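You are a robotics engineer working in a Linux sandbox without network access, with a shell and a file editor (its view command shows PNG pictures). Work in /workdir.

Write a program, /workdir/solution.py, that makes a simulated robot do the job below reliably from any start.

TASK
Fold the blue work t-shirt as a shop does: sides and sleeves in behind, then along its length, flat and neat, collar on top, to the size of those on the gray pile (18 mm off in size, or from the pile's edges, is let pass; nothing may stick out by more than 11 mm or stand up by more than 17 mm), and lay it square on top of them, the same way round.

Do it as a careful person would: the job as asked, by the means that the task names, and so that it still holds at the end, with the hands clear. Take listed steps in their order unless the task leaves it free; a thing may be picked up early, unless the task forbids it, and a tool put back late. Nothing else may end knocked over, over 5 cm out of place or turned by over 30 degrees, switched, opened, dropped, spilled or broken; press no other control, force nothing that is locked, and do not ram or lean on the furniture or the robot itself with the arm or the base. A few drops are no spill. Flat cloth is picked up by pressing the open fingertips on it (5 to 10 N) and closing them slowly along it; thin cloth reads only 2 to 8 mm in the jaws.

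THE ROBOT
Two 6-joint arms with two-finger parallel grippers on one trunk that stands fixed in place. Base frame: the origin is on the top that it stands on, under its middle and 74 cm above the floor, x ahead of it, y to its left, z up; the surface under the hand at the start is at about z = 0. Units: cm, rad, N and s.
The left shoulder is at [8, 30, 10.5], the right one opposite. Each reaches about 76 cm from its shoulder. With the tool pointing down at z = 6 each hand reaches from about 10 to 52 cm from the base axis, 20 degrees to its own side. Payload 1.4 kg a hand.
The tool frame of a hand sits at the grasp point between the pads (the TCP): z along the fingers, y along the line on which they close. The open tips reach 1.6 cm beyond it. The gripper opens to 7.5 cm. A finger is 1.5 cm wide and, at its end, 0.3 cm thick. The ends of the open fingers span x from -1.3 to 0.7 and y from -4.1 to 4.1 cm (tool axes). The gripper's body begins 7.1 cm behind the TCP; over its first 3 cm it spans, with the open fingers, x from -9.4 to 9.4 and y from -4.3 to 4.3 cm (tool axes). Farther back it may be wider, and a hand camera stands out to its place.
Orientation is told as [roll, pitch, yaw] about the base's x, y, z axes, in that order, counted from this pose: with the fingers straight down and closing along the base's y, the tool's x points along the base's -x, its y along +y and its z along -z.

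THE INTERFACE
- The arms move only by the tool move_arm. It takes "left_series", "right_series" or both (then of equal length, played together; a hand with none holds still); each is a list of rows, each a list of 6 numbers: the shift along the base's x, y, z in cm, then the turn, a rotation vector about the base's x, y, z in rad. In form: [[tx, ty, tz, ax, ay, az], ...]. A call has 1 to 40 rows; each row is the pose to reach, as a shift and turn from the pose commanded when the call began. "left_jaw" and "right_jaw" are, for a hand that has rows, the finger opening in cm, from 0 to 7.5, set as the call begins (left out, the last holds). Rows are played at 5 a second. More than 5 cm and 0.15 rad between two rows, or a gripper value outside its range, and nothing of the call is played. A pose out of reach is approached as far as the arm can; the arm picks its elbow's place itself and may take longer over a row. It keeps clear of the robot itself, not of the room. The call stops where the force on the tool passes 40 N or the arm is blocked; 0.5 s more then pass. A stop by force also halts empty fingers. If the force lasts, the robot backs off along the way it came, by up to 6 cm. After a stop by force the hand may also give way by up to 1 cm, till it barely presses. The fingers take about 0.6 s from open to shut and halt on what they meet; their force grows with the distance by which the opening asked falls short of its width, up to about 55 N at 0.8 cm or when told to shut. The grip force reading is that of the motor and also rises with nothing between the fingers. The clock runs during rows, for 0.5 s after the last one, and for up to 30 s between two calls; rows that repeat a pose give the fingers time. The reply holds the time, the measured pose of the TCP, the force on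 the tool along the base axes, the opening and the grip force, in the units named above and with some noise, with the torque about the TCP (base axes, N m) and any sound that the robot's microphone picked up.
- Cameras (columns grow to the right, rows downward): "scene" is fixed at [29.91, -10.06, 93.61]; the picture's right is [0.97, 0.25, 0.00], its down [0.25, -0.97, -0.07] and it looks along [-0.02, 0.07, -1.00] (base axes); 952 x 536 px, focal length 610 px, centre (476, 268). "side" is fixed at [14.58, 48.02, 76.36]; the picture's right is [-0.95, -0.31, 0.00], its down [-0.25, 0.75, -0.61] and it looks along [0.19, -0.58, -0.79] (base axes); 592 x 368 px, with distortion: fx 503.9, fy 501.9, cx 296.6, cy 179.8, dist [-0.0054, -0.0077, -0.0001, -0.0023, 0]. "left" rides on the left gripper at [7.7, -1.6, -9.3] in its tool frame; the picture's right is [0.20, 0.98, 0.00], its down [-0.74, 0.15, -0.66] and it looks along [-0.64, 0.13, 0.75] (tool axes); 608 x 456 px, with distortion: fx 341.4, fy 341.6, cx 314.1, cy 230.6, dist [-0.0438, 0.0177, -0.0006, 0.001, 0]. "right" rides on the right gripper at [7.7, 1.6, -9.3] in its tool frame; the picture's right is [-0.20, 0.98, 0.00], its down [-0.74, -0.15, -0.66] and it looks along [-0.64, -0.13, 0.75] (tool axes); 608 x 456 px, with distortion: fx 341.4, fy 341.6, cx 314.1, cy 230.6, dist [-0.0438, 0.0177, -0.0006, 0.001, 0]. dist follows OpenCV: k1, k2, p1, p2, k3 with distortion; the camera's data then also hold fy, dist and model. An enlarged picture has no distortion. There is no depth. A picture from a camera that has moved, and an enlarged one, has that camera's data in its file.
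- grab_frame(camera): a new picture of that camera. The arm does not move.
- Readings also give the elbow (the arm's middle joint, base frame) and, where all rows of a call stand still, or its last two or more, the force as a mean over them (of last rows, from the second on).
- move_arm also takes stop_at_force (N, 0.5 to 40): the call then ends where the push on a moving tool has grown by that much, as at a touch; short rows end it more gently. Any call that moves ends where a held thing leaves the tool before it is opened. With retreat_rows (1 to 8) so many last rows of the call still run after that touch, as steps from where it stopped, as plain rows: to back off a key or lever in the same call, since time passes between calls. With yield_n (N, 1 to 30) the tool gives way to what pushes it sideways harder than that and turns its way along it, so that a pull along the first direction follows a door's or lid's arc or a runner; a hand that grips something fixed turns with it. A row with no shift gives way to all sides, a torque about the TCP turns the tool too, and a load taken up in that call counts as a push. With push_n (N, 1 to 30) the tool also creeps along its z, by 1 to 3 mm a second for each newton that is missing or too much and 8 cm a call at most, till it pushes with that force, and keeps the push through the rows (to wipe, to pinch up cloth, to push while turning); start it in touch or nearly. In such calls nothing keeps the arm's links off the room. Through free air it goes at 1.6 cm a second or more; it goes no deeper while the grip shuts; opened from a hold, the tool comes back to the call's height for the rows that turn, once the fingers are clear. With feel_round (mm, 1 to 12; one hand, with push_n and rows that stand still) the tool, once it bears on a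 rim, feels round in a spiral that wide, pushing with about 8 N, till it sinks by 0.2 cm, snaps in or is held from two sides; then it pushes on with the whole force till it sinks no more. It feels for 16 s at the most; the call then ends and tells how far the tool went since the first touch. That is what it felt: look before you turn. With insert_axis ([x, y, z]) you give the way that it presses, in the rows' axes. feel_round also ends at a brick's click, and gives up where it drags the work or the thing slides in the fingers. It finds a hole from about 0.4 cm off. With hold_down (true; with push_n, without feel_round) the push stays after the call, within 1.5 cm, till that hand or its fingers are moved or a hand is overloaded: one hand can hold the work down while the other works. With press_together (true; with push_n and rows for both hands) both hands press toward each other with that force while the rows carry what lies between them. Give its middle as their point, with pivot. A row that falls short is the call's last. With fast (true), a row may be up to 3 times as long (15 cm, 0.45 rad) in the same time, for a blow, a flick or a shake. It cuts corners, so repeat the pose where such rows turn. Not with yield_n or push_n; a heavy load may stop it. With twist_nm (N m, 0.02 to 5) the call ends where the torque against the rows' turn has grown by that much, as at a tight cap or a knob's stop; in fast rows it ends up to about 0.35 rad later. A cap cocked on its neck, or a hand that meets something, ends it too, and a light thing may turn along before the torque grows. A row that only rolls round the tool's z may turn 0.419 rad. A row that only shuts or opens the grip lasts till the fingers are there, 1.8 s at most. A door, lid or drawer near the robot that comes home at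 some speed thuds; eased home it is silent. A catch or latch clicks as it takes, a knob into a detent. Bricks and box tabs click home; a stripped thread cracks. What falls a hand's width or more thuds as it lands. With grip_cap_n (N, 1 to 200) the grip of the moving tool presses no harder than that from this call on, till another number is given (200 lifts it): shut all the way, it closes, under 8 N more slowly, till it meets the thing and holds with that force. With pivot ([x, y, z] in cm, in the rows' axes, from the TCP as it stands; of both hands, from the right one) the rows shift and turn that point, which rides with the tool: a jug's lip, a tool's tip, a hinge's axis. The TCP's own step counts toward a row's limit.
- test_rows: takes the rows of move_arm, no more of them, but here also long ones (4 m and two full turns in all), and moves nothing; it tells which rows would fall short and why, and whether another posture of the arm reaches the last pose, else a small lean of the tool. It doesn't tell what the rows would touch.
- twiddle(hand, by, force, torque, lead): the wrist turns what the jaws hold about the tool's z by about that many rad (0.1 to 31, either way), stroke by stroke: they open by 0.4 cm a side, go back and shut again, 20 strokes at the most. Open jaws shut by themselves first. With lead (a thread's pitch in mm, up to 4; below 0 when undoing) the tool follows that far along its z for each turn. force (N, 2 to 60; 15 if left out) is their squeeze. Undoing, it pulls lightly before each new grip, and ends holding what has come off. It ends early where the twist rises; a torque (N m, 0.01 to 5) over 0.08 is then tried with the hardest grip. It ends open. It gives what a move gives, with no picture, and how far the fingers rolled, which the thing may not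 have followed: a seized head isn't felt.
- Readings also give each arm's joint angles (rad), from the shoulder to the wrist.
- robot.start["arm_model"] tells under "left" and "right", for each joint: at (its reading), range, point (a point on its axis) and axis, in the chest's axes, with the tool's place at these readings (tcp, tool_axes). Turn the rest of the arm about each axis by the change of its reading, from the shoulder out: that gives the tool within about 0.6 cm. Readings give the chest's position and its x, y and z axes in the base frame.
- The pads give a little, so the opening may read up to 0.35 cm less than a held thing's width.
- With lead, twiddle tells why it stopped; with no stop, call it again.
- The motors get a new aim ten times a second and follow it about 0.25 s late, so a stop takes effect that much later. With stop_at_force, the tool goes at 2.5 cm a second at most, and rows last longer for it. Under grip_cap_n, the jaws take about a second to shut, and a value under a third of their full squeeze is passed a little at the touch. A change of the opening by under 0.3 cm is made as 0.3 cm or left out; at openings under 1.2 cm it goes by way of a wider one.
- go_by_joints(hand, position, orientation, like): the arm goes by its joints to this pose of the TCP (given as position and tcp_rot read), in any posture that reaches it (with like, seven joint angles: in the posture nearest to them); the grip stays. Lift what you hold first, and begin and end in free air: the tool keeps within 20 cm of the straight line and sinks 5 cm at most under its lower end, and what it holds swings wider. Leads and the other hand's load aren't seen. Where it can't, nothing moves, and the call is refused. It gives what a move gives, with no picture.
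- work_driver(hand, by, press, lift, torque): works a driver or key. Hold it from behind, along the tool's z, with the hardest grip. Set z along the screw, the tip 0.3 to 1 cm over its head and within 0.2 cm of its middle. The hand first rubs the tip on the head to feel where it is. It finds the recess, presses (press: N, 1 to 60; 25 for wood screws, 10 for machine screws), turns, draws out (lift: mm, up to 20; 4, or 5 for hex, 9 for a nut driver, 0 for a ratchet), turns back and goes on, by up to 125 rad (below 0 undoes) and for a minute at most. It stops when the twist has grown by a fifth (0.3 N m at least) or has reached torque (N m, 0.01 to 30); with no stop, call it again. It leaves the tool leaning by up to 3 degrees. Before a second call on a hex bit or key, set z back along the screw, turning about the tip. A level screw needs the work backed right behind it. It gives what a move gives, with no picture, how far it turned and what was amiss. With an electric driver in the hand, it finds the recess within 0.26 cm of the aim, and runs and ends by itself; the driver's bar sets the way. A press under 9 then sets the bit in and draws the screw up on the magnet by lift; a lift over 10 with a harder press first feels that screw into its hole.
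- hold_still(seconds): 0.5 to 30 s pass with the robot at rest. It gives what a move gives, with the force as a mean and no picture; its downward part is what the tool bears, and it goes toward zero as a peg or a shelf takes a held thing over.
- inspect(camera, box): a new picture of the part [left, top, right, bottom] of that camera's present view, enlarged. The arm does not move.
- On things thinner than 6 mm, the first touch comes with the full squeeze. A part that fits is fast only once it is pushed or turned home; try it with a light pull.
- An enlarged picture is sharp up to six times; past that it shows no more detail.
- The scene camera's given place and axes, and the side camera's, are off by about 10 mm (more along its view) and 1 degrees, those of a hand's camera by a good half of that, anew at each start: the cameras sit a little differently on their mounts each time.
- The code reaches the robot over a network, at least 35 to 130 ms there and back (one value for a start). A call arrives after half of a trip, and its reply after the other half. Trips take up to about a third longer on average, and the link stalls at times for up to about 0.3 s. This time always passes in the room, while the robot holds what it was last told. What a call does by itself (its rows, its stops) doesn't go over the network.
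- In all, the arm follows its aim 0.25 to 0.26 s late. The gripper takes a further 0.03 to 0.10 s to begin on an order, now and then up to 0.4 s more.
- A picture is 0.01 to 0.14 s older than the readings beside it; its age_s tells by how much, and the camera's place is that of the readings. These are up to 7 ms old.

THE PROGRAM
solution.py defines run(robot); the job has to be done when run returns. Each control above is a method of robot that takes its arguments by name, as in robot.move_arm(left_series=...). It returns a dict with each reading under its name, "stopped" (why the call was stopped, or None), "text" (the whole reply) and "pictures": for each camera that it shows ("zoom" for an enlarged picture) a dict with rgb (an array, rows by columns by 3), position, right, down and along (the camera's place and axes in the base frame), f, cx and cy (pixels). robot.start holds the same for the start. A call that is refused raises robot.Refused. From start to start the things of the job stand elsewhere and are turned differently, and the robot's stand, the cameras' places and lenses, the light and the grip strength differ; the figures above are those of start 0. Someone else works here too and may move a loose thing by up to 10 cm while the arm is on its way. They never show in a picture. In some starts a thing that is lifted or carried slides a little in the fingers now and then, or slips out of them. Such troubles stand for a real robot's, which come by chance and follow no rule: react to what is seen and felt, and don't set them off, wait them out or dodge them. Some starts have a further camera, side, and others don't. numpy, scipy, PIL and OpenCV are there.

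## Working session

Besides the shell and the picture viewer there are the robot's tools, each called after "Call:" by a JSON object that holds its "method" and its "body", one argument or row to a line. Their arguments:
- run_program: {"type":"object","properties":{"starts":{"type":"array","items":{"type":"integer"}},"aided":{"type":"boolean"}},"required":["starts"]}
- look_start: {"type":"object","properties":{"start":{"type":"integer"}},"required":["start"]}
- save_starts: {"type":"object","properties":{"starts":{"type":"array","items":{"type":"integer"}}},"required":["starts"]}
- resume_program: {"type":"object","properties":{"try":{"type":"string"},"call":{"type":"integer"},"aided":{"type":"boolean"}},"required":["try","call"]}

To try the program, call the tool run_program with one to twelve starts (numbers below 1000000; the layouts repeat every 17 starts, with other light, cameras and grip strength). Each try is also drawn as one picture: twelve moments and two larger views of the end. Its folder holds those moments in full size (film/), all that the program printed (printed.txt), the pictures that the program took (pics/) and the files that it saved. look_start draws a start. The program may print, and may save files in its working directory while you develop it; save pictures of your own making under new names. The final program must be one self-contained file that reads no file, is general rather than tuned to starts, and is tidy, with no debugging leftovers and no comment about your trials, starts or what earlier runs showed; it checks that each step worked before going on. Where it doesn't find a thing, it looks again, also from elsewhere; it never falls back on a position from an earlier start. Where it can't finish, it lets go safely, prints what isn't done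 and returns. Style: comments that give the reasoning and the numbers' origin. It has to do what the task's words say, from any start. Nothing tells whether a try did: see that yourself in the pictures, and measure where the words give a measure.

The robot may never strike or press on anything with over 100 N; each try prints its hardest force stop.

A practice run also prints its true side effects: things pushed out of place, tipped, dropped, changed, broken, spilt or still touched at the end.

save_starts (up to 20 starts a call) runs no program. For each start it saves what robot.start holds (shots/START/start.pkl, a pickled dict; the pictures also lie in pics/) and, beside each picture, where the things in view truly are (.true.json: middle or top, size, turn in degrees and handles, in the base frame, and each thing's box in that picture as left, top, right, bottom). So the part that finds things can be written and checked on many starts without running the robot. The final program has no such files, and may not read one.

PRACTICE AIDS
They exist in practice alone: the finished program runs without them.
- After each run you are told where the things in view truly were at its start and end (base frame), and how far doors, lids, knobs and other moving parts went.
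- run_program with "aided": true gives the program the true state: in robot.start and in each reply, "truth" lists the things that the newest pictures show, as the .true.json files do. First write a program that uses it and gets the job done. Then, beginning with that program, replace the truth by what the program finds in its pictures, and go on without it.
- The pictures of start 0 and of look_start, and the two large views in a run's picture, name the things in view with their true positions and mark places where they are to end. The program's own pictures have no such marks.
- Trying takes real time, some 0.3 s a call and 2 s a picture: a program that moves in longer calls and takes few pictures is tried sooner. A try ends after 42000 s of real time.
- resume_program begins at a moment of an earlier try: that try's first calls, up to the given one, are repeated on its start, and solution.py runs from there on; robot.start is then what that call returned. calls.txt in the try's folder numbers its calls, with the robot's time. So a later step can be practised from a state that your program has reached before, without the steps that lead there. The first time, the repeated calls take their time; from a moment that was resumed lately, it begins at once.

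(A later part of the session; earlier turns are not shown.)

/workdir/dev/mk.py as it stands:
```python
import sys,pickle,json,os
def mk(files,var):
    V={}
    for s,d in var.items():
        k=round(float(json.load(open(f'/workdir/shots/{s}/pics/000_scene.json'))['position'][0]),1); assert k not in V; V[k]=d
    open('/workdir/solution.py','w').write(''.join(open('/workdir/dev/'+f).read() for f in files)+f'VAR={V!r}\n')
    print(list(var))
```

View /tmp/m.png

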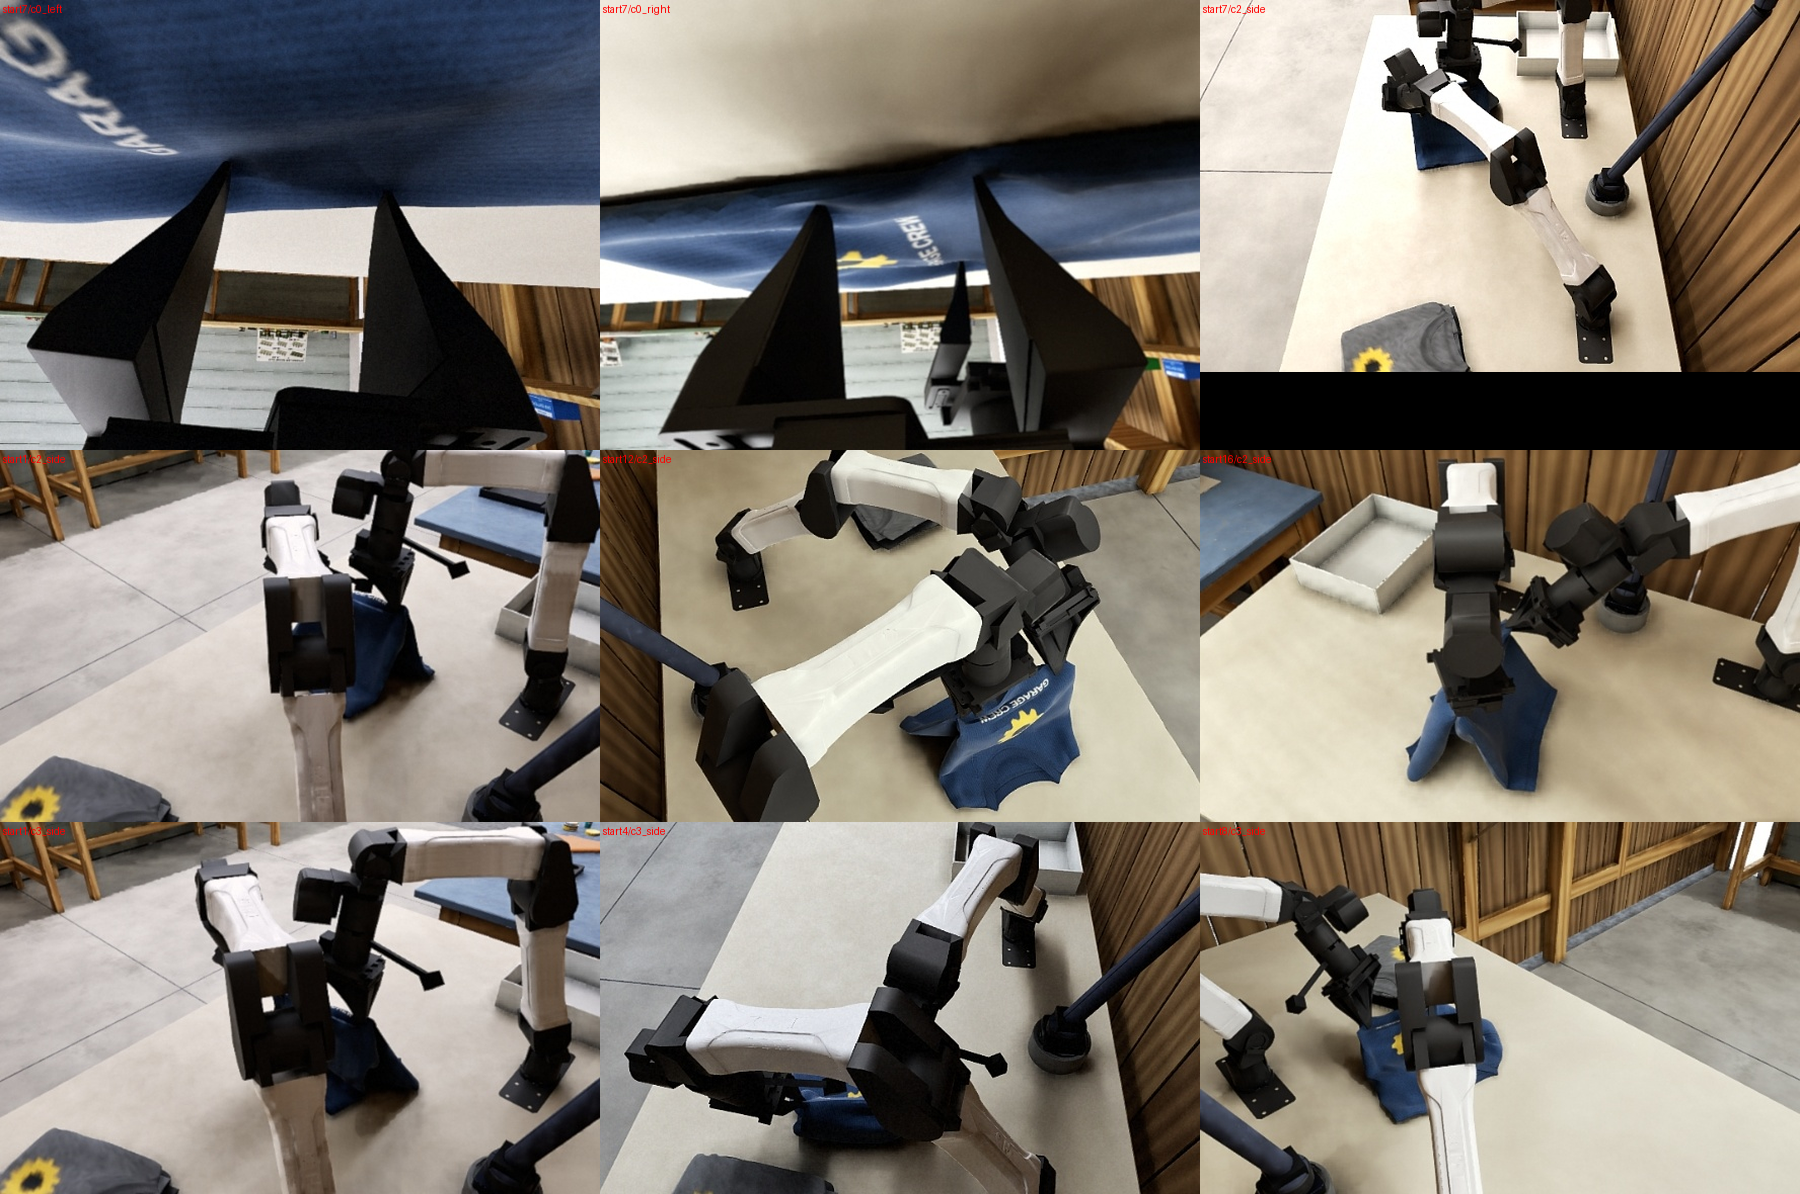

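```bash
cd /workdir; ls; ls dev; cat dev/base3.py
```

```text
dev
pics
runs
shots
solution.py
start0
base0.py
base1.py
base2.py
base3.py
c6.py
e1.py
e2.py
e3.py
e4.py
e5.py
e6.py
fake.py
kin.py
mk.py
mont.py
pinchlog.py
pnp.py
pnp2.py
top.py
tr.py
tr2.py
vis0.py
import time, json, pickle
import numpy as np, cv2
from scipy.spatial.transform import Rotation as Rot
DOWN=np.diag([-1.,1,-1])
HANDS=('left','right')
BASE={'left':np.array([6.,30.]),'right':np.array([6.,-30.])}
TIP=1.7
rad=np.radians
np.set_printoptions(suppress=True,precision=2,linewidth=200)
def log(*a):
    with open('log.txt','a') as f: print(*a,file=f)
def unit(a): return np.array([np.cos(a),np.sin(a)])
def heading(d): return np.arctan2(d[1],d[0])
def wrap(a): return (a+np.pi)%(2*np.pi)-np.pi
ERR={h:np.zeros(6) for h in HANDS}
def tool(s):
    """state x,y,z (finger tips), yaw, a (lean along closing), b (lean along ridge) -> tcp, R"""
    s=np.asarray(s,float)
    (cy,ca,cb),(sy,sa,sb)=np.moveaxis(np.cos(s[...,3:]),-1,0),np.moveaxis(np.sin(s[...,3:]),-1,0)
    ridge=np.stack([cy,sy,0*cy],-1); y=np.stack([-sy*ca,cy*ca,sa],-1); dn=np.stack([-sy*sa,cy*sa,-ca],-1)
    z=dn*cb[...,None]+ridge*sb[...,None]; x=dn*sb[...,None]-ridge*cb[...,None]
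    return s[...,:3]-TIP*z,np.stack([x,y,z],-1)
def hidden(h,tip,R,e=None):
    """true = read + shift, turn (base frame)"""
    e=ERR[h] if e is None else e
    out=(tip-np.r_[BASE[h],0])*[1,1,0]; out=out/np.linalg.norm(out,axis=-1,keepdims=True); side=np.cross([0,0,1.],out); z=R[...,2]
    return e[0]*out+e[1]*side+[0,0,e[2]],e[3]*np.cross(z,side)+e[4]*side+e[5]*z
def turned(w,R):
    V=np.swapaxes(R,-1,-2); w=w[...,None,:]; c=np.cross(w,V)
    return np.swapaxes(V+c+.5*np.cross(w,c),-1,-2)
def command(h,s):
    s=np.asarray(s,float); R=tool(s)[1]; d,w=hidden(h,s[...,:3],R); R=turned(-w,R)
    return s[...,:3]-d-TIP*R[...,2],R
BALLS=np.array([[4.4*-1,0,-16.5],[-4.4,0,-12],[-5.5,0,-8.6],[-1.5,0,-8.6],[8.2,0,-10.2],[3.5,0,-11],[-1.5,0,-3.8],[0,0,-.3]])
RADII=np.array([4.5,4.5,4.5,4.5,4.5,4.5,4.5,4,4.3,4.3,2.2,1.8,2.8,1.8,4.3])
def arm(h,s,balls=False):
    p,R=command(h,s)
    W=p-R@np.array([4.4,0,16.5])
    dx,dy=W[...,0]-BASE[h][0],W[...,1]-BASE[h][1]; r=np.hypot(dx,dy); c,n=dx/r,dy/r
    def loc(v): return c*v[...,0]+n*v[...,1],c*v[...,1]-n*v[...,0],v[...,2]
    zx,zy,zz=loc(R[...,2]); side=np.arcsin(np.clip(zy,-1,1)); pit=np.arctan2(zx,-zz)
    roll=np.arctan2(loc(R[...,0])[1],loc(R[...,1])[1])
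    u=r-2-7.4*np.sin(pit); v=W[...,2]-10.5+7.4*np.cos(pit)
    D=np.hypot(u,v); a,b=26.4,25.22; Dc=np.minimum(D,a+b-1e-6)
    q1=np.arctan2(u,v)-np.arccos(np.clip((a*a+Dc*Dc-b*b)/(2*a*Dc),-1,1))
    q2=np.pi-np.arccos(np.clip((a*a+b*b-Dc*Dc)/(2*a*b),-1,1))+0.2403
    q3=np.pi-pit-q1-q2
    ex=6+c*(2+a*np.sin(q1)+np.minimum(0,-6*np.cos(q1+q2)))
    cam=p[...,2]+R[...,2,:]@BALLS[4]-np.minimum(np.asarray(s)[...,2],6)
    M=np.array([(a+b-D)/10,q1+1.53,3.05-q2,1.535-abs(q3),1.53-abs(side),2.055-abs(roll),(ex+5.5)/20,(r-10)/20,(cam-2.5)/10])
    if balls==2: return M
    if not balls: return M.min(0)
    def at(rr,z): return np.stack([6+c*(2+rr),BASE[h][1]+n*(2+rr),10.5+z],-1)
    E=at(a*np.sin(q1),a*np.cos(q1)); J=at(u,v); E2=at(a*np.sin(q1)-6*np.cos(q1+q2),a*np.cos(q1)+6*np.sin(q1+q2))
    B=np.concatenate([np.stack([at(.7*a*np.sin(q1),.7*a*np.cos(q1)),E,.75*E2+.25*J,.5*E2+.5*J,.25*E2+.75*J,J],-2),p[...,None,:]+BALLS@np.swapaxes(R,-1,-2),at(r-2+7.3*np.cos(pit),W[...,2]-10.5+7.3*np.sin(pit))[...,None,:]],-2)
    pole=(np.hypot(B[...,0],B[...,1])-RADII).min(-1)-3
    return np.minimum(M.min(0),pole/20),B
def margin(h,s): return arm(h,s)
def gap(B1,B2):
    d=(B1*B1).sum(-1)[...,:,None]+(B2*B2).sum(-1)[...,None,:]-2*B1@np.swapaxes(B2,-1,-2)
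    return (np.sqrt(np.maximum(d,0))-RADII-RADII[:,None]).min((-1,-2))
GA=GB=rad(np.arange(-66,67,6.))
def plan(h,path,first=None,last=None,wa=1.,wb=1.,twist=30.,a0=0.,other=None):
    """path rows x,y,z,yaw -> rows with leans"""
    path=np.asarray(path,float); n=len(path)
    S=np.zeros((n,len(GA),len(GB),6)); S[...,:4]=path[:,None,None,:4]; S[...,4]=GA[:,None]; S[...,5]=GB
    m,B=arm(h,S,True)
    if other is not None: m=np.minimum(m,gap(B,other[:,None,None])/40)
    short=np.maximum(0.05-m,0)
    cost=wa*(S[...,4]-np.reshape(a0,(-1,1,1)))**2+wb*S[...,5]**2+300*short+3*(short>0)
    for i,e in ((0,first),(-1,last)):
        if e is not None:
            for k in (0,1):
                if e[k] is not None: cost[i]+=(3e4 if i==0 else 300)*(S[i,...,4+k]-e[k])**2
    moves=[(i,j) for i in(-1,0,1) for j in(-1,0,1)]
    acc=cost[0]; back=[]
    for t in range(1,n):
        pad=np.pad(acc,1,constant_values=1e9)
        o=np.array([pad[1+i:1+i+len(GA),1+j:1+j+len(GB)]+0.01*abs(i)+0.01*twist*abs(j) for i,j in moves])
        back.append(o.argmin(0)); acc=o.min(0)+cost[t]
    i,j=np.unravel_index(acc.argmin(),acc.shape); L=[(GA[i],GB[j])]
    for bk in back[::-1]:
        di,dj=moves[bk[i,j]]; i+=di; j+=dj; L.append((GA[i],GB[j]))
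    L=np.array(L[::-1])
    if n>2: L[1:-1]=(L[:-2]+2*L[1:-1]+L[2:])/4
    return np.c_[path[:,:4],L]
def plan2(rows,first,**kw):
    """rows (n,2,5): x,y,z,yaw,wished lean"""
    S=[plan(h,rows[:,i],first[i],a0=rows[:,i,4],**kw) for i,h in enumerate(HANDS)]
    for i in (0,1,0):
        B=[arm(h,s,True)[1] for h,s in zip(HANDS,S)]
        if gap(*B).min()>1.5: break
        S[i]=plan(HANDS[i],rows[:,i],first[i],a0=rows[:,i,4],other=B[1-i],**kw)
    return np.stack(S,1)
def quality(S):
    (m1,B1),(m2,B2)=[arm(h,S[:,i],True) for i,h in enumerate(HANDS)]; g=gap(B1,B2)
    return f'L {m1.min():.2f}@{m1.argmin()}:{arm("left",S[m1.argmin(),0],2).argmin()} R {m2.min():.2f}@{m2.argmin()}:{arm("right",S[m2.argmin(),1],2).argmin()} gap {g.min():.1f}@{g.argmin()} n {len(S)}'
def line(way,step=2.5,turn=0.085,ease=True):
    """way: (k, hands, 4+) waypoints -> rows, evenly paced, eased at both ends"""
    way=np.asarray(way,float)
    d=np.diff(way,axis=0); seg=np.maximum(np.linalg.norm(d[...,:3],axis=-1)/step,np.linalg.norm(d[...,3:],axis=-1)/turn).max(1)+1e-6
    s=np.r_[0,np.cumsum(seg)]
    n=int(np.ceil(s[-1]))+(2 if ease else 0); w=np.ones(n)
    if ease and n>=4: w[[0,-1]]=1/3; w[[1,-2]]=2/3
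    t=np.r_[0,np.cumsum(w)]/w.sum()*s[-1]
    f=way.reshape(len(way),-1)
    return np.stack([np.interp(t,s,c) for c in f.T],1).reshape((n+1,)+way.shape[1:])
def legal(rows):
    """split rows (n,hands,6) that step too far"""
    p,R=tool(rows); ang=np.arccos(np.clip(((R[1:]*R[:-1]).sum((-1,-2))-1)/2,-1,1))
    k=np.ceil(np.maximum(np.linalg.norm(np.diff(p,axis=0),axis=-1)/4.8,ang/.143).max(1)+1e-9).astype(int)
    out=np.concatenate([np.linspace(a,b,n+1)[1:] for a,b,n in zip(rows[:-1],rows[1:],k)])
    return out if k.max()==1 else legal(np.concatenate([rows[:1],out]))
class Arms:
    def __init__(s,robot):
        s.r=robot; s.last=robot.start
        s.cmd={h:s.state(h) for h in HANDS}; s.sent={h:s.read(h) for h in HANDS}
        s.t0=time.time(); s.n=0; s.truth=robot.start.get('truth')
    def read(s,h): return np.array(s.last[h+'_position']),Rot.from_euler('xyz',s.last[h+'_tcp_rot']).as_matrix()@DOWN
    def state(s,h):
        M=Rot.from_euler('xyz',s.last[h+'_tcp_rot'])
        tip=np.array(s.last[h+'_position'])+TIP*M.apply([0,0,-1]); d,w=hidden(h,tip,M.as_matrix()@DOWN)
        return np.r_[tip+d,(Rot.from_rotvec(w)*M).as_euler('ZXY')*[1,1,-1]]
    def show(s,tag,hands=HANDS):
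        o=s.last
        log(f"[{s.n}] {tag} t={o['t']:.1f} real={time.time()-s.t0:.0f} stopped={o['stopped']}")
        for h in hands:
            x=s.state(h); e=x-s.cmd[h]
            log('    ',h,x[:3],np.degrees(x[3:]).round(),'err',e[:3],np.degrees(wrap(e[3:])).round(1),'F',o[h+'_ft_force'],'w',o[h+'_gripper_width'],'g',o[h+'_grasp_force'])
        extra=[l for l in o['text'].split('\n') if not l.startswith(('left','right','t:','chest'))]
        if extra: log('     TEXT',extra)
    def follow(s,hs,rows,jaw={},tag='',**kw):
        """rows (n,hands,6), the first of which is replaced by the present command"""
        rows=np.array(rows,float); rows[0]=[s.cmd[h] for h in hs]; rows=rows[1:] if kw.get('fast') else legal(rows)
        full=np.stack([rows[:,hs.index(h)] if h in hs else np.tile(s.cmd[h],(len(rows),1)) for h in HANDS],1)
        q=quality(full)
        if ' -' in q: log('   !!',tag,q)
        for i in range(0,len(rows),40):
            a=dict(kw)
            for j,h in enumerate(hs):
                p0,R0=s.sent[h]; p,R=command(h,rows[i:i+40,j]); R=Rot.from_matrix(R).as_matrix(); s.sent[h]=p[-1],R[-1]
                a[h+'_series']=np.c_[p-p0,Rot.from_matrix(R@R0.T).as_rotvec()].round(5).tolist()
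                if h in jaw and i==0: a[h+'_jaw']=jaw[h]
            s.last=s.r.move_arm(**a); s.n+=1
            for j,h in enumerate(hs): s.cmd[h]=rows[i:i+40,j][-1].copy()
            s.show(tag,hs); bad=False
            for h in hs:
                x=s.state(h)
                if s.last['stopped'] or np.linalg.norm((x-s.cmd[h])[:2])>4: log('   !! resync',h); x[3]=s.cmd[h][3]+wrap(x[3]-s.cmd[h][3]); s.cmd[h]=x; s.sent[h]=s.read(h); bad=True
            if bad: break
        return s.last
    def go(s,way,step=4.4,turn=0.135,**kw):
        hs=list(way); k=max(len(v) for v in way.values())
        W=np.array([[s.cmd[h] for h in hs]]+[[way[h][min(i,len(way[h])-1)] for h in hs] for i in range(k)])
        return s.follow(hs,line(W,step,turn,ease=False),**kw)
    def travel(s,goal,z=8,**kw):
        """back along the fingers, up, over, down with leans planned"""
        hs=[h for h in HANDS if h in goal]; W=[]
        for h in hs:
            a,b=s.cmd[h].copy(),np.array(goal[h],float); a1=a.copy()
            if a[2]<z: a1[:3]-=3*tool(a)[1][:,2]
            a2,b2=a1.copy(),b.copy(); a2[2]=max(a1[2],z); b2[2]=max(b[2],z); m=(a2+b2)/2; m[2]=b2[2]; W.append([a,a1,a2,m,b2,b])
        rows=line(np.swapaxes(W,0,1),4.2,0.09,ease=False)
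        full={h:rows[:,hs.index(h)] if h in hs else np.tile(s.cmd[h],(len(rows),1)) for h in HANDS}
        for h in hs:
            o=HANDS[h=='left']; m,B=arm(h,full[h],True); O=arm(o,full[o],True)[1]
            if m.min()<.03 or gap(B,O).min()<1:
                full[h][1:-1]=plan(h,full[h],first=full[h][0,4:],last=full[h][-1,4:],wa=.05,wb=.05,twist=1,other=O)[1:-1]
        s.follow(hs,np.stack([full[h] for h in hs],1),**kw)
    def stay(s,hands,n,**kw):
        return s.follow(list(hands),[[s.cmd[h] for h in hands]]*(n+1),**kw)
    def snap(s,tag,*cams):
        out={}
        for c in cams:
            try: o=s.r.grab_frame(camera=c)
            except s.r.Refused as e: continue
            s.n+=1; out[c]=o['pictures'][c]
            if o.get('truth') and any('blue' in t['name'] for t in o['truth']): s.truth=o['truth']
            for t in o.get('truth') or []:
                if 'gray' in t['name'] and t['centre'][2]>2: s.pile=(t['centre'],t['yaw'])
            if out[c] is not None:
                cv2.imwrite(f'{tag}_{c}.jpg',out[c]['rgb'][...,::-1],[1,95])
                json.dump({**{k:np.asarray(v).tolist() for k,v in out[c].items() if k!='rgb'},'truth':o.get('truth'),'err':ERR.get(c,np.zeros(6)).tolist(),'read':{k:v for k,v in s.last.items() if k.startswith(('left','right'))}},open(f'{tag}_{c}.json','w'))
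        if s.truth and 'scene' in cams: log('  TRUTH',tag,s.n,json.dumps([{k:v for k,v in t.items() if k not in('box','name')} for t in s.truth if 'blue' in t['name']][0])); log('  PILE',getattr(s,'pile',None))
        return out
def blue(truth): return [t for t in truth if 'blue' in t['name']][0]
def shirt_frame(truth):
    c=np.array(blue(truth)['own_corners'])[:,:2]
    hem=(c[0]+c[1])/2; u=(c[0]-c[1]);u/=np.linalg.norm(u); v=np.array([u[1],-u[0]])
    return hem,u,v
def pile_frame(truth):
    t=max([t for t in truth if 'gray' in t['name']],key=lambda t:t['centre'][2])
    a=rad(t['yaw']-90); return np.array(t['centre'][:2]),np.array([np.cos(a),np.sin(a)]),a

from scipy.ndimage import map_coordinates
HALF=np.array([[18.23,0],[18.23,29.5],[22.1,27.9],[28.15,37.6],[27.45,38.6],[17.2,44.7],[12.1,46.7],[6.85,48.65],[5.8,49.8],[4.3,48.75],[2.2,48.3],[0,48.15]])
POLY=np.vstack([HALF,(HALF[:-1]*[-1,1])[::-1]])
def sdist(Q):
    a=POLY; d=np.roll(POLY,-1,0)-a; r=Q[:,None]-a; t=np.clip((r*d).sum(-1)/(d*d).sum(-1),0,1); e=r-t[...,None]*d; n=np.linalg.norm(e,axis=-1); i=n.argmin(1); k=np.arange(len(Q))
    return n[k,i]*np.sign(e[k,i,0]*d[i,1]-e[k,i,1]*d[i,0])
def lens(p):
    K=np.array([[p['f'],0,p['cx']],[0,p.get('fy',p['f']),p['cy']],[0,0,1.]])
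    return K,np.array(p.get('dist',np.zeros(5)),float),Rot.from_matrix(np.array([p['right'],p['down'],p['along']]).T).as_matrix(),np.array(p['position'],float)
def rays(p,E):
    K,D,R,c=lens(p); return np.c_[cv2.undistortPoints(np.asarray(E,float)[:,None],K,D)[:,0],np.ones(len(E))]@R.T
def edges(rgb):
    f=cv2.GaussianBlur(rgb.astype(np.float32),(0,0),1.0); b=(f[...,2]-f[...,0])/(f.sum(2)+30); g=f[...,0]
    m=cv2.morphologyEx((b>0.1).astype(np.uint8),cv2.MORPH_OPEN,np.ones((3,3))); out=[]
    for c in cv2.findContours(m,cv2.RETR_EXTERNAL,cv2.CHAIN_APPROX_NONE)[0]:
        if len(c)<60: continue
        c=c[:,0].astype(float); t=np.roll(c,-4,0)-np.roll(c,4,0); n=np.c_[-t[:,1],t[:,0]]; n/=np.linalg.norm(n,axis=1)[:,None]+1e-9
        c,n=c[::3],n[::3]; k=np.arange(-5,8.1,.5); S=c[:,None]+n[:,None]*k[:,None]
        pr=map_coordinates(g,[S[...,1],S[...,0]],order=1,cval=-1); ok=(pr.min(1)>=0)&(pr[:,-1]>1.8*pr[:,0]+15)
        i=np.diff(pr,axis=1).argmax(1); out+=list((c+n*(k[i]+.25)[:,None])[ok])
    return np.array(out)
def solve(res,sg,scales=(30,30,15,15,8,8,4,4,2,2,2)):
    x=np.zeros(len(sg)); I=np.eye(len(sg))
    for c in scales:
        r=res(x*sg); J=np.stack([(res((x+.01*e)*sg)-r)*100 for e in I],1); w=1/(1+(r/c)**2)**2/c**2/6; w[np.abs(J).max(1)>500]=0
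        x-=np.linalg.solve(J.T@(w[:,None]*J)+I,J.T@(w*r)+x)
    return x*sg,res(x*sg)
def hand_error(h,views,hem,u,v):
    """views: (picture, tcp, R as read)"""
    V=[]
    for p,tcp,R in views:
        D=rays(p,edges(p['rgb'])); V.append((D[D[:,2]/np.linalg.norm(D,axis=1)<-.3],np.array(p['position']),tcp+TIP*R[:,2],R))
    def res(x):
        out=[]
        for D,c,tip,R in V:
            d,w=hidden(h,tip,R,x); r=Rot.from_rotvec(w); c=tip+d+r.apply(c-tip+R@x[6:9]); d=(r*Rot.from_rotvec(R@x[9:])).apply(D); t=(.3-c[2])/d[:,2]; P=c[:2]+d[:,:2]*t[:,None]-hem
            out.append(sdist(np.c_[P@u,P@v])*340/t)
        return np.concatenate(out)
    x,r=solve(res,np.array([.3,.3,.2,.04,.05,.05,.4,.4,.4,.008,.008,.008]))
    return x,(abs(r)<2).mean()
```

```bash
cd /workdir; cat dev/c6.py; cat dev/e6.py; cat /tmp/mk.py; cat dev/fake.py
```

```text
def pinch(A,tag,hs,S0,opening,floor,force=8.5):
    up=S0.copy(); up[:,2]=floor+3
    A.travel(dict(zip(hs,up)),z=floor+4,jaw={h:opening for h in hs},tag=tag+' above')
    dn=S0.copy(); dn[:,2]=floor-.7
    A.go({h:[d] for h,d in zip(hs,dn)},step=1.7,tag=tag+' touch')
    for i,h in enumerate(hs):
        x=A.state(h); dn[i,2]=x[2]-force*np.linalg.norm(x[:2]-BASE[h])/225
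    A.go({h:[d] for h,d in zip(hs,dn)},tag=tag+' press')
    A.snap(tag+'0',*hs)
    if A.V['close']=='rows': A.follow(hs,np.linspace(dn,dn-[0,0,.1,0,0,0],6),jaw={h:0 for h in hs},tag=tag+' close')
    elif A.V['close']=='cap': A.stay(hs,1,jaw={h:0 for h in hs},tag=tag+' close',grip_cap_n=40)
    elif A.V['close']=='still': A.stay(hs,5,jaw={h:0 for h in hs},tag=tag+' close')
    else: A.stay(hs,1,jaw={h:0 for h in hs},tag=tag+' close')
    if max(A.last[h+'_gripper_width'] for h in hs)>1.6: A.stay(hs,2,tag=tag+' close2')
    A.snap(tag+'1',*hs)
def grip_leans(hs,row):
    c=[]; B=[]
    for h,x in zip(hs,row):
        m,b=arm(h,[[np.r_[x[:2],x[2]+dz,x[3],0,g] for g in GB] for dz in (0,3)],True); c.append(GB**2+300*np.maximum(.04-m.min(0),0)); B.append(b)
    if len(hs)==1: return [GB[c[0].argmin()]]
    t=c[0][:,None]+c[1]+5*np.maximum(1.2-gap(B[0][:,:,None],B[1][:,None]).min(0),0)
    return GB[list(np.unravel_index(t.argmin(),t.shape))]
def prepare(hs,legs,step=2.2,**kw):
    rows=[line(l,step) for l in legs]; allr=np.concatenate([rows[0]]+[r[1:] for r in rows[1:]])
    b=grip_leans(hs,allr[0])
    S=plan2(allr,first=[(0,x) for x in b],**kw) if len(hs)==2 else plan(hs[0],allr[:,0],first=(0,b[0]),a0=allr[:,0,4],**kw)[:,None]
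    k=np.r_[0,np.cumsum([len(r)-1 for r in rows])]
    if len(hs)==2: log('  PLAN',quality(S),np.degrees(S[k,:,4:]).round().astype(int).tolist())
    return [S[a:b+1] for a,b in zip(k[:-1],k[1:])]
def carry(A,tag,hs,legs,opening,floor=.3,cams=('scene','side')):
    hs=list(hs); pinch(A,tag,hs,legs[0][0],opening,floor)
    for j,S in enumerate(legs):
        A.follow(hs,S,tag=f'{tag} leg{j}')
        A.snap(f'{tag}{j+2}',*cams)
def side_fold(A,tag,hem,u,v,sg,V,drag,tilt):
    yaw=heading(u); g=[hem+sg*u*V['half'][0]+v*V['hemv'],hem+sg*u*V['half'][1]+v*44.8]; span=np.linalg.norm(g[0]-g[1])
    yw=[yaw-np.pi/2,yaw+np.pi/2]
    def wp(l,r,t):
        d=np.array(r)-l; lose=span-np.sqrt(span**2-d@d)
        return [np.r_[g[0]-sg*u*l[0]+v*lose,l[1],yw[0],-sg*t],np.r_[g[1]-sg*u*r[0],r[1],yw[1],sg*t]]
    R=np.array([(0,.4),(1.5,6),(5,12),(10,16.5),(15,17.3),(14,15.5),(7,12),(2,7),(-1.5,2.8),(-drag[1],1.5)])
    L=np.array([(0,.4),(1,3.5),(3,6.5),(6,18.7-V['half'][0]),(20.2-V['half'][0],19.2-V['half'][0]),(19.2-V['half'][0],15.7-V['half'][0]),(5,4.5),(1.5,3.2),(-1.5,2),(-drag[0],1.5)])
    if V['high']: L=np.array([(0,.4),(1.5,6),(5,12),(10,15),(14,14),(13,8),(7,4.8),(2,3.2),(-1.5,2),(-drag[0],1.5)])
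    for Q,d in zip((L,R),drag): Q[5:-1,0]-=max(d-3,0)*np.array([.1,.35,.65,.9])
    T=rad(tilt)*np.array([0,0,0,.2,.5,.7,1,1,1,1])
    W=np.array([wp(*x) for x in zip(L,R,T)])
    carry(A,tag,HANDS,prepare(HANDS,[W[:5],W[4:]]),V['open'])
    A.stay(HANDS,1,jaw={h:3.5 for h in HANDS},tag=tag+' open')
def bezier(p0,h0,p1,h1,n=14,k=.4):
    d=np.linalg.norm(p1-p0)*k; C=np.array([p0,p0+d*unit(h0),p1-d*unit(h1),p1]); t=np.linspace(0,1,n)[:,None]
    P=(1-t)**3*C[0]+3*t*(1-t)**2*C[1]+3*t*t*(1-t)*C[2]+t**3*C[3]; D=(1-t)**2*(C[1]-C[0])+2*t*(1-t)*(C[2]-C[1])+t*t*(C[3]-C[2])
    return P,np.unwrap(np.arctan2(D[:,1],D[:,0]))
def quick(S,speed):
    d=np.r_[0,np.cumsum(np.maximum(np.linalg.norm(np.diff(S[...,:3],axis=0),axis=-1)/(speed/5),np.linalg.norm(np.diff(S[...,3:],axis=0),axis=-1)/.36).max(1))]
    n=int(np.ceil(d[-1]))+1; w=np.ones(n); w[[0,-1]]=.5; t=np.r_[0,np.cumsum(w)]/w.sum()*d[-1]
    return np.stack([np.interp(t,d,c) for c in S.reshape(len(S),-1).T],1).reshape((n+1,)+S.shape[1:])
def drag_path(g,f,pc,pa,V,z0):
    w=V['w']; diag=np.arctan2(w,11.5); LQ=20+.3*(V['zd']-6); goal=pc+unit(pa)*10.9+w*unit(pa+np.pi/2)
    P,H=bezier(g-LQ*unit(f+diag),f+diag,goal-LQ*unit(pa+diag),pa+diag,k=.3)
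    W=np.array([np.r_[p+LQ*unit(h),0,h,0] for p,h in zip(P,H)])
    for p in W:
        d=p[:2]-BASE['left']; p[:2]=BASE['left']+d*max(1,17/np.linalg.norm(d))
    W[0,:2]=g; s=np.r_[0,np.cumsum(np.linalg.norm(np.diff(W[:,:2],axis=0),axis=1))]
    W[:,2]=np.interp(s,[0,7,s[-1]-14,s[-1]],[z0,V['zd'],V['zd'],6]); return W
def run(robot):
    A=Arms(robot); key=round(float(robot.start['pictures']['scene']['position'][0]),1)
    V=A.V=dict(half=(9.6,10.6),hemv=4.,high=False,open=4.,grip='N',end='T',tilt=30,w=8.2,open2=6.,off=(10,50),k=6,h0=13,H=13,speed=12,zd=12,close='rows',pend=False); V.update(VAR.get(key,{})); log(V)
    hem,u,v=shirt_frame(A.truth); pc,pd,pa=pile_frame(A.truth); ALL=('scene','side','left','right'); y=heading(u)
    A.travel({h:plan(h,[np.r_[hem+p*v,13,y+rad(a)]])[0] for h,(p,a) in zip(HANDS,((6,-60),(38,60)))},z=12,jaw={h:4 for h in HANDS})
    for h,p in A.snap('v','left','right').items():
        if p is None: continue
        x,q=hand_error(h,[(p,*A.read(h))],hem,u,v); log('ERR',h,x[:3],np.degrees(x[3:6]),x[6:9],q)
        old=A.state(h); ERR[h][3:]=x[3:6]; A.cmd[h]+=A.state(h)-old
    side_fold(A,'a',hem,u,v,1,V,(3+np.clip(32-hem[0],0,10),3),V['tilt'])
    A.snap('a9','scene','side')
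    c=np.array(blue(A.truth)['own_corners'])[:,:2]; p,q=c[1],c[2]
    a=heading(q-p)+np.arctan2(27.5-18.23,38.65); v=unit(a); u=np.array([-v[1],v[0]]); hem=p+18.23*u
    side_fold(A,'b',hem,u,v,-1,V,(3+np.clip(hem[0]-36,0,4),3),V['tilt'])
    A.travel({'left':[24,27,8,rad(-20),0,0],'right':[38,-40,8,rad(60),0,0]},z=8,tag='b park'); A.snap('b9','scene','side')
    t=blue(A.truth); C=np.array(t['corners'])[:,:2]; neck=np.array(t['neck'][:2])
    hem=C[np.argsort(C@v)[:2]].mean(0); a=heading(neck-hem); v=unit(a); u=np.array([-v[1],v[0]])
    mid=neck-24.2*v; f0=heading(-v); w=V['w']; off=rad(V['off']); k,h0,H=V['k'],V['h0'],V['H']; Lf=22
    def both(s,z):
        c=mid-s*v; r=(w-.4*min(1,(z-.5)/6+abs(s)))*u
        if V['grip']=='N': return [np.r_[c-r,z,f0-np.pi/2+off[0],0],np.r_[c+r,z,f0-np.pi/2+off[1],0]]
        return [np.r_[c+r,z,f0-np.pi/2-rad(15),0],np.r_[c-r,z,f0-np.pi/2,0]]
    rise=[(0,.5),(-.25*k,.5*h0),(-k,h0)]; d=np.sqrt(Lf**2-h0**2); sh=d-k; t0=np.arctan2(h0,d); ze=11 if V['end']=='T' else 7; t1=np.pi-np.arcsin(ze/Lf)
    if V['pend']: sh=4-k; flip=[(-k,h0),(1-k,19),(sh,22.5),(sh+6,22),(sh+13,18),(sh+19,12),(sh+21,7)]
    else: flip=[(sh-r*np.cos(t),r*np.sin(t)) for t in np.linspace(t0,t1,9) for r in [min(Lf,np.interp(t,[t0,np.pi/2,t1],[h0,H,H])/np.sin(t))]]
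    last=[flip[-1],(flip[-1][0]+2,11)] if V['end']=='T' else [flip[-1],(sh+23,3.5),(sh+25,2.2)]
    log('flip',np.round(flip+last).tolist(),'end',mid-last[-1][0]*v)
    fast=V['speed']>25; parts=[rise,flip,last] if V['speed']>15 else [rise,flip[:4],flip[3:7],flip[6:],last]
    legs=prepare(HANDS,[[both(*c) for c in l] for l in parts],twist=10); hs=list(HANDS)
    pinch(A,'c',hs,legs[0][0],V['open2'],.5)
    for j,S in enumerate(legs):
        if j==1 and V['speed']>15: A.follow(hs,quick(S,V['speed']),tag=f'c leg{j}',**({'fast':True} if fast else {}))
        else: A.follow(hs,S,tag=f'c leg{j}')
        A.snap(f'c{j+2}',*ALL)
    if V['end']=='T':
        A.stay(['right'],1,jaw={'right':4.5},tag='c open')
        x=A.cmd['right'].copy(); y=x.copy(); y[:3]-=7*tool(x)[1][:,2]; z=y.copy(); z[:2]-=14*unit(heading(x[:2]-BASE['right'])); z[2]=15
        A.go({'right':[y,z]},tag='c away'); A.snap('c9',*ALL)
        x=A.cmd['left']; W=drag_path(x[:2],f0,pc,pa,V,x[2]); W[:,3]+=x[3]-W[0,3]; first=x[4:]
    else:
        A.stay(HANDS,1,jaw={h:4.5 for h in HANDS},tag='c open')
        A.travel({'left':[24,40,11,rad(30),0,0],'right':[34,-26,10,rad(50),0,0]},z=10,tag='c park'); A.snap('c9','scene','side')
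        C=np.array(blue(A.truth)['corners'])[:,:2]; g=mid-(last[-1][0]-.8)*v-u*(w-.6)
        W=drag_path(g,f0,pc,pa,V,4); W[:,3]-=np.pi/2; W=np.vstack([W[0]*[1,1,.25,1,1],W]); first=(0,grip_leans(['left'],W[:1])[0])
        pinch(A,'d',['left'],np.r_[W[0,:4],first][None],5.5,1.)
    W[:,3]=np.maximum(W[:,3],[heading(p[:2]-BASE['left'])-rad(108) for p in W])
    S=plan('left',line(W[:,None],2.2,ease=False)[:,0],first=first,twist=10); n=len(S); cut=[0,n//4,n//2,n-5,n-1]
    for j in range(4):
        Q=S[cut[j]:cut[j+1]+1].copy()
        if j==3 and hasattr(A,'pile'):
            a=rad(A.pile[1]-90); goal=np.array(A.pile[0][:2])+unit(a)*10.9+w*unit(a+np.pi/2); Q[:,:2]+=np.linspace(0,1,len(Q))[:,None]*(goal-Q[-1,:2]); Q=plan('left',Q,first=Q[0,4:],twist=10)
        A.follow(['left'],Q[:,None],tag=f'd leg{j}'); A.snap(f'd{j+2}','left','right','side','scene')
    A.stay(['left'],1,jaw={'left':5},tag='open')
    A.travel({'left':plan('left',[np.r_[pc-pd*14,24,pa]])[0],'right':np.r_[42,8,7,rad(75),0,rad(25)]},z=13,jaw={h:7.5 for h in HANDS},tag='view'); A.snap('e0','left','right','side')
    A.travel({'left':plan('left',[np.r_[pc+[-4,16],24,rad(-60)]])[0]},z=14,tag='park'); A.snap('e1','left','side','scene')
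import sys; sys.path.insert(0,'/workdir/dev'); from mk import mk
R=dict(end='R')
mk(['base3.py','c6.py','e6.py'],{
0:dict(k=7,h0=13,H=11,zd=14),
1:dict(R,grip='M',k=13,h0=16,H=16,close='still'),
2:dict(h0=13,H=13,speed=55,half=(9.,10.6),zd=16),
4:dict(R,grip='M',k=10,h0=15,H=20,speed=60,zd=16),
5:dict(k=7,h0=14,H=20,speed=60,close='cap'),
7:dict(R,grip='M',k=13,h0=16,H=15,speed=55,zd=9,half=(9.,10.6)),
8:dict(R,k=7,h0=18,H=18,speed=24,zd=14,close='cap'),
9:dict(k=7,h0=15,H=17,speed=24,off=(10,30),close='still'),
10:dict(R,grip='M',k=2,h0=12,pend=True,speed=60),
12:dict(R,grip='M',k=15,h0=16,H=8,half=(9.,10.6)),
13:dict(R,k=4,h0=12,pend=True,speed=45,zd=16,half=(10.2,10.6)),
16:dict(R,k=7,h0=18,H=18,speed=45,off=(10,30))})
# dry run of solution.py against a perfect arm with a made-up cloth state: catches crashes, long rows and reach trouble
import sys,pickle,json,os,copy,numpy as np,importlib.util
from scipy.spatial.transform import Rotation as Rot
class Fake:
    class Refused(Exception): pass
    def __init__(s,n):
        s.start=pickle.load(open(f'/workdir/shots/{n}/start.pkl','rb')); s.start['truth']=json.load(open(f'/workdir/shots/{n}/pics/000_scene.true.json'))['things']+json.load(open(f'/workdir/shots/{n}/pics/000_left.true.json'))['things']; s.o=copy.deepcopy(s.start); s.rel=0
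    def move_arm(s,**a):
        o=s.o; n=0; was=o['left_gripper_width']
        for h in ('left','right'):
            if h+'_series' in a:
                r=np.vstack([np.zeros(6),a[h+'_series']]); n=len(r)-1; assert n<=40
                k=3 if a.get('fast') else 1
                assert np.linalg.norm(np.diff(r[:,:3],axis=0),axis=1).max()<5*k
                Q=Rot.from_rotvec(r[:,3:]); assert (Q[1:]*Q[:-1].inv()).magnitude().max()<.15*k
                o[h+'_position']=list(np.array(o[h+'_position'])+r[-1,:3]); o[h+'_tcp_rot']=list((Q[-1]*Rot.from_euler('xyz',o[h+'_tcp_rot'])).as_euler('xyz'))
                if h+'_jaw' in a: o[h+'_gripper_width']=max(a[h+'_jaw'],.35)
        if was<.5 and o['left_gripper_width']>1 and s.rel<2:
            s.rel+=1; t=o['truth'][0]
            l,r=np.array(o['left_position']),np.array(o['right_position']); v=(r-l)/np.linalg.norm(r-l); u=np.array([-v[1],v[0],0])
            sg=np.sign((r-np.array(t['neck']))@u); hem=l-2*v-sg*9.5*u
            t['own_corners']=[(hem+x*u+y*v).tolist() for x,y in((18.23,0),(-18.23,0),(-27.5,38.65),(27.5,38.65))]; t['neck']=(hem+48.2*v).tolist(); t['corners']=t['own_corners']
        o['t']+=n*.2+.6; return dict(o)
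    def grab_frame(s,camera): s.o['t']+=.13; return dict(s.o,pictures={camera:None})
for n in sys.argv[1:]:
    os.makedirs(f'/tmp/f{n}',exist_ok=True); os.chdir(f'/tmp/f{n}'); open('log.txt','w')
    sp=importlib.util.spec_from_file_location('sol','/workdir/solution.py'); m=importlib.util.module_from_spec(sp); sp.loader.exec_module(m)
    import time; t=time.process_time(); f=Fake(n); m.run(f); print(n,'t',round(f.o['t']),'cpu',round(time.process_time()-t,1),*['\n    '+l.strip() for l in open('log.txt') if '!!' in l or l.startswith('offset')])
```

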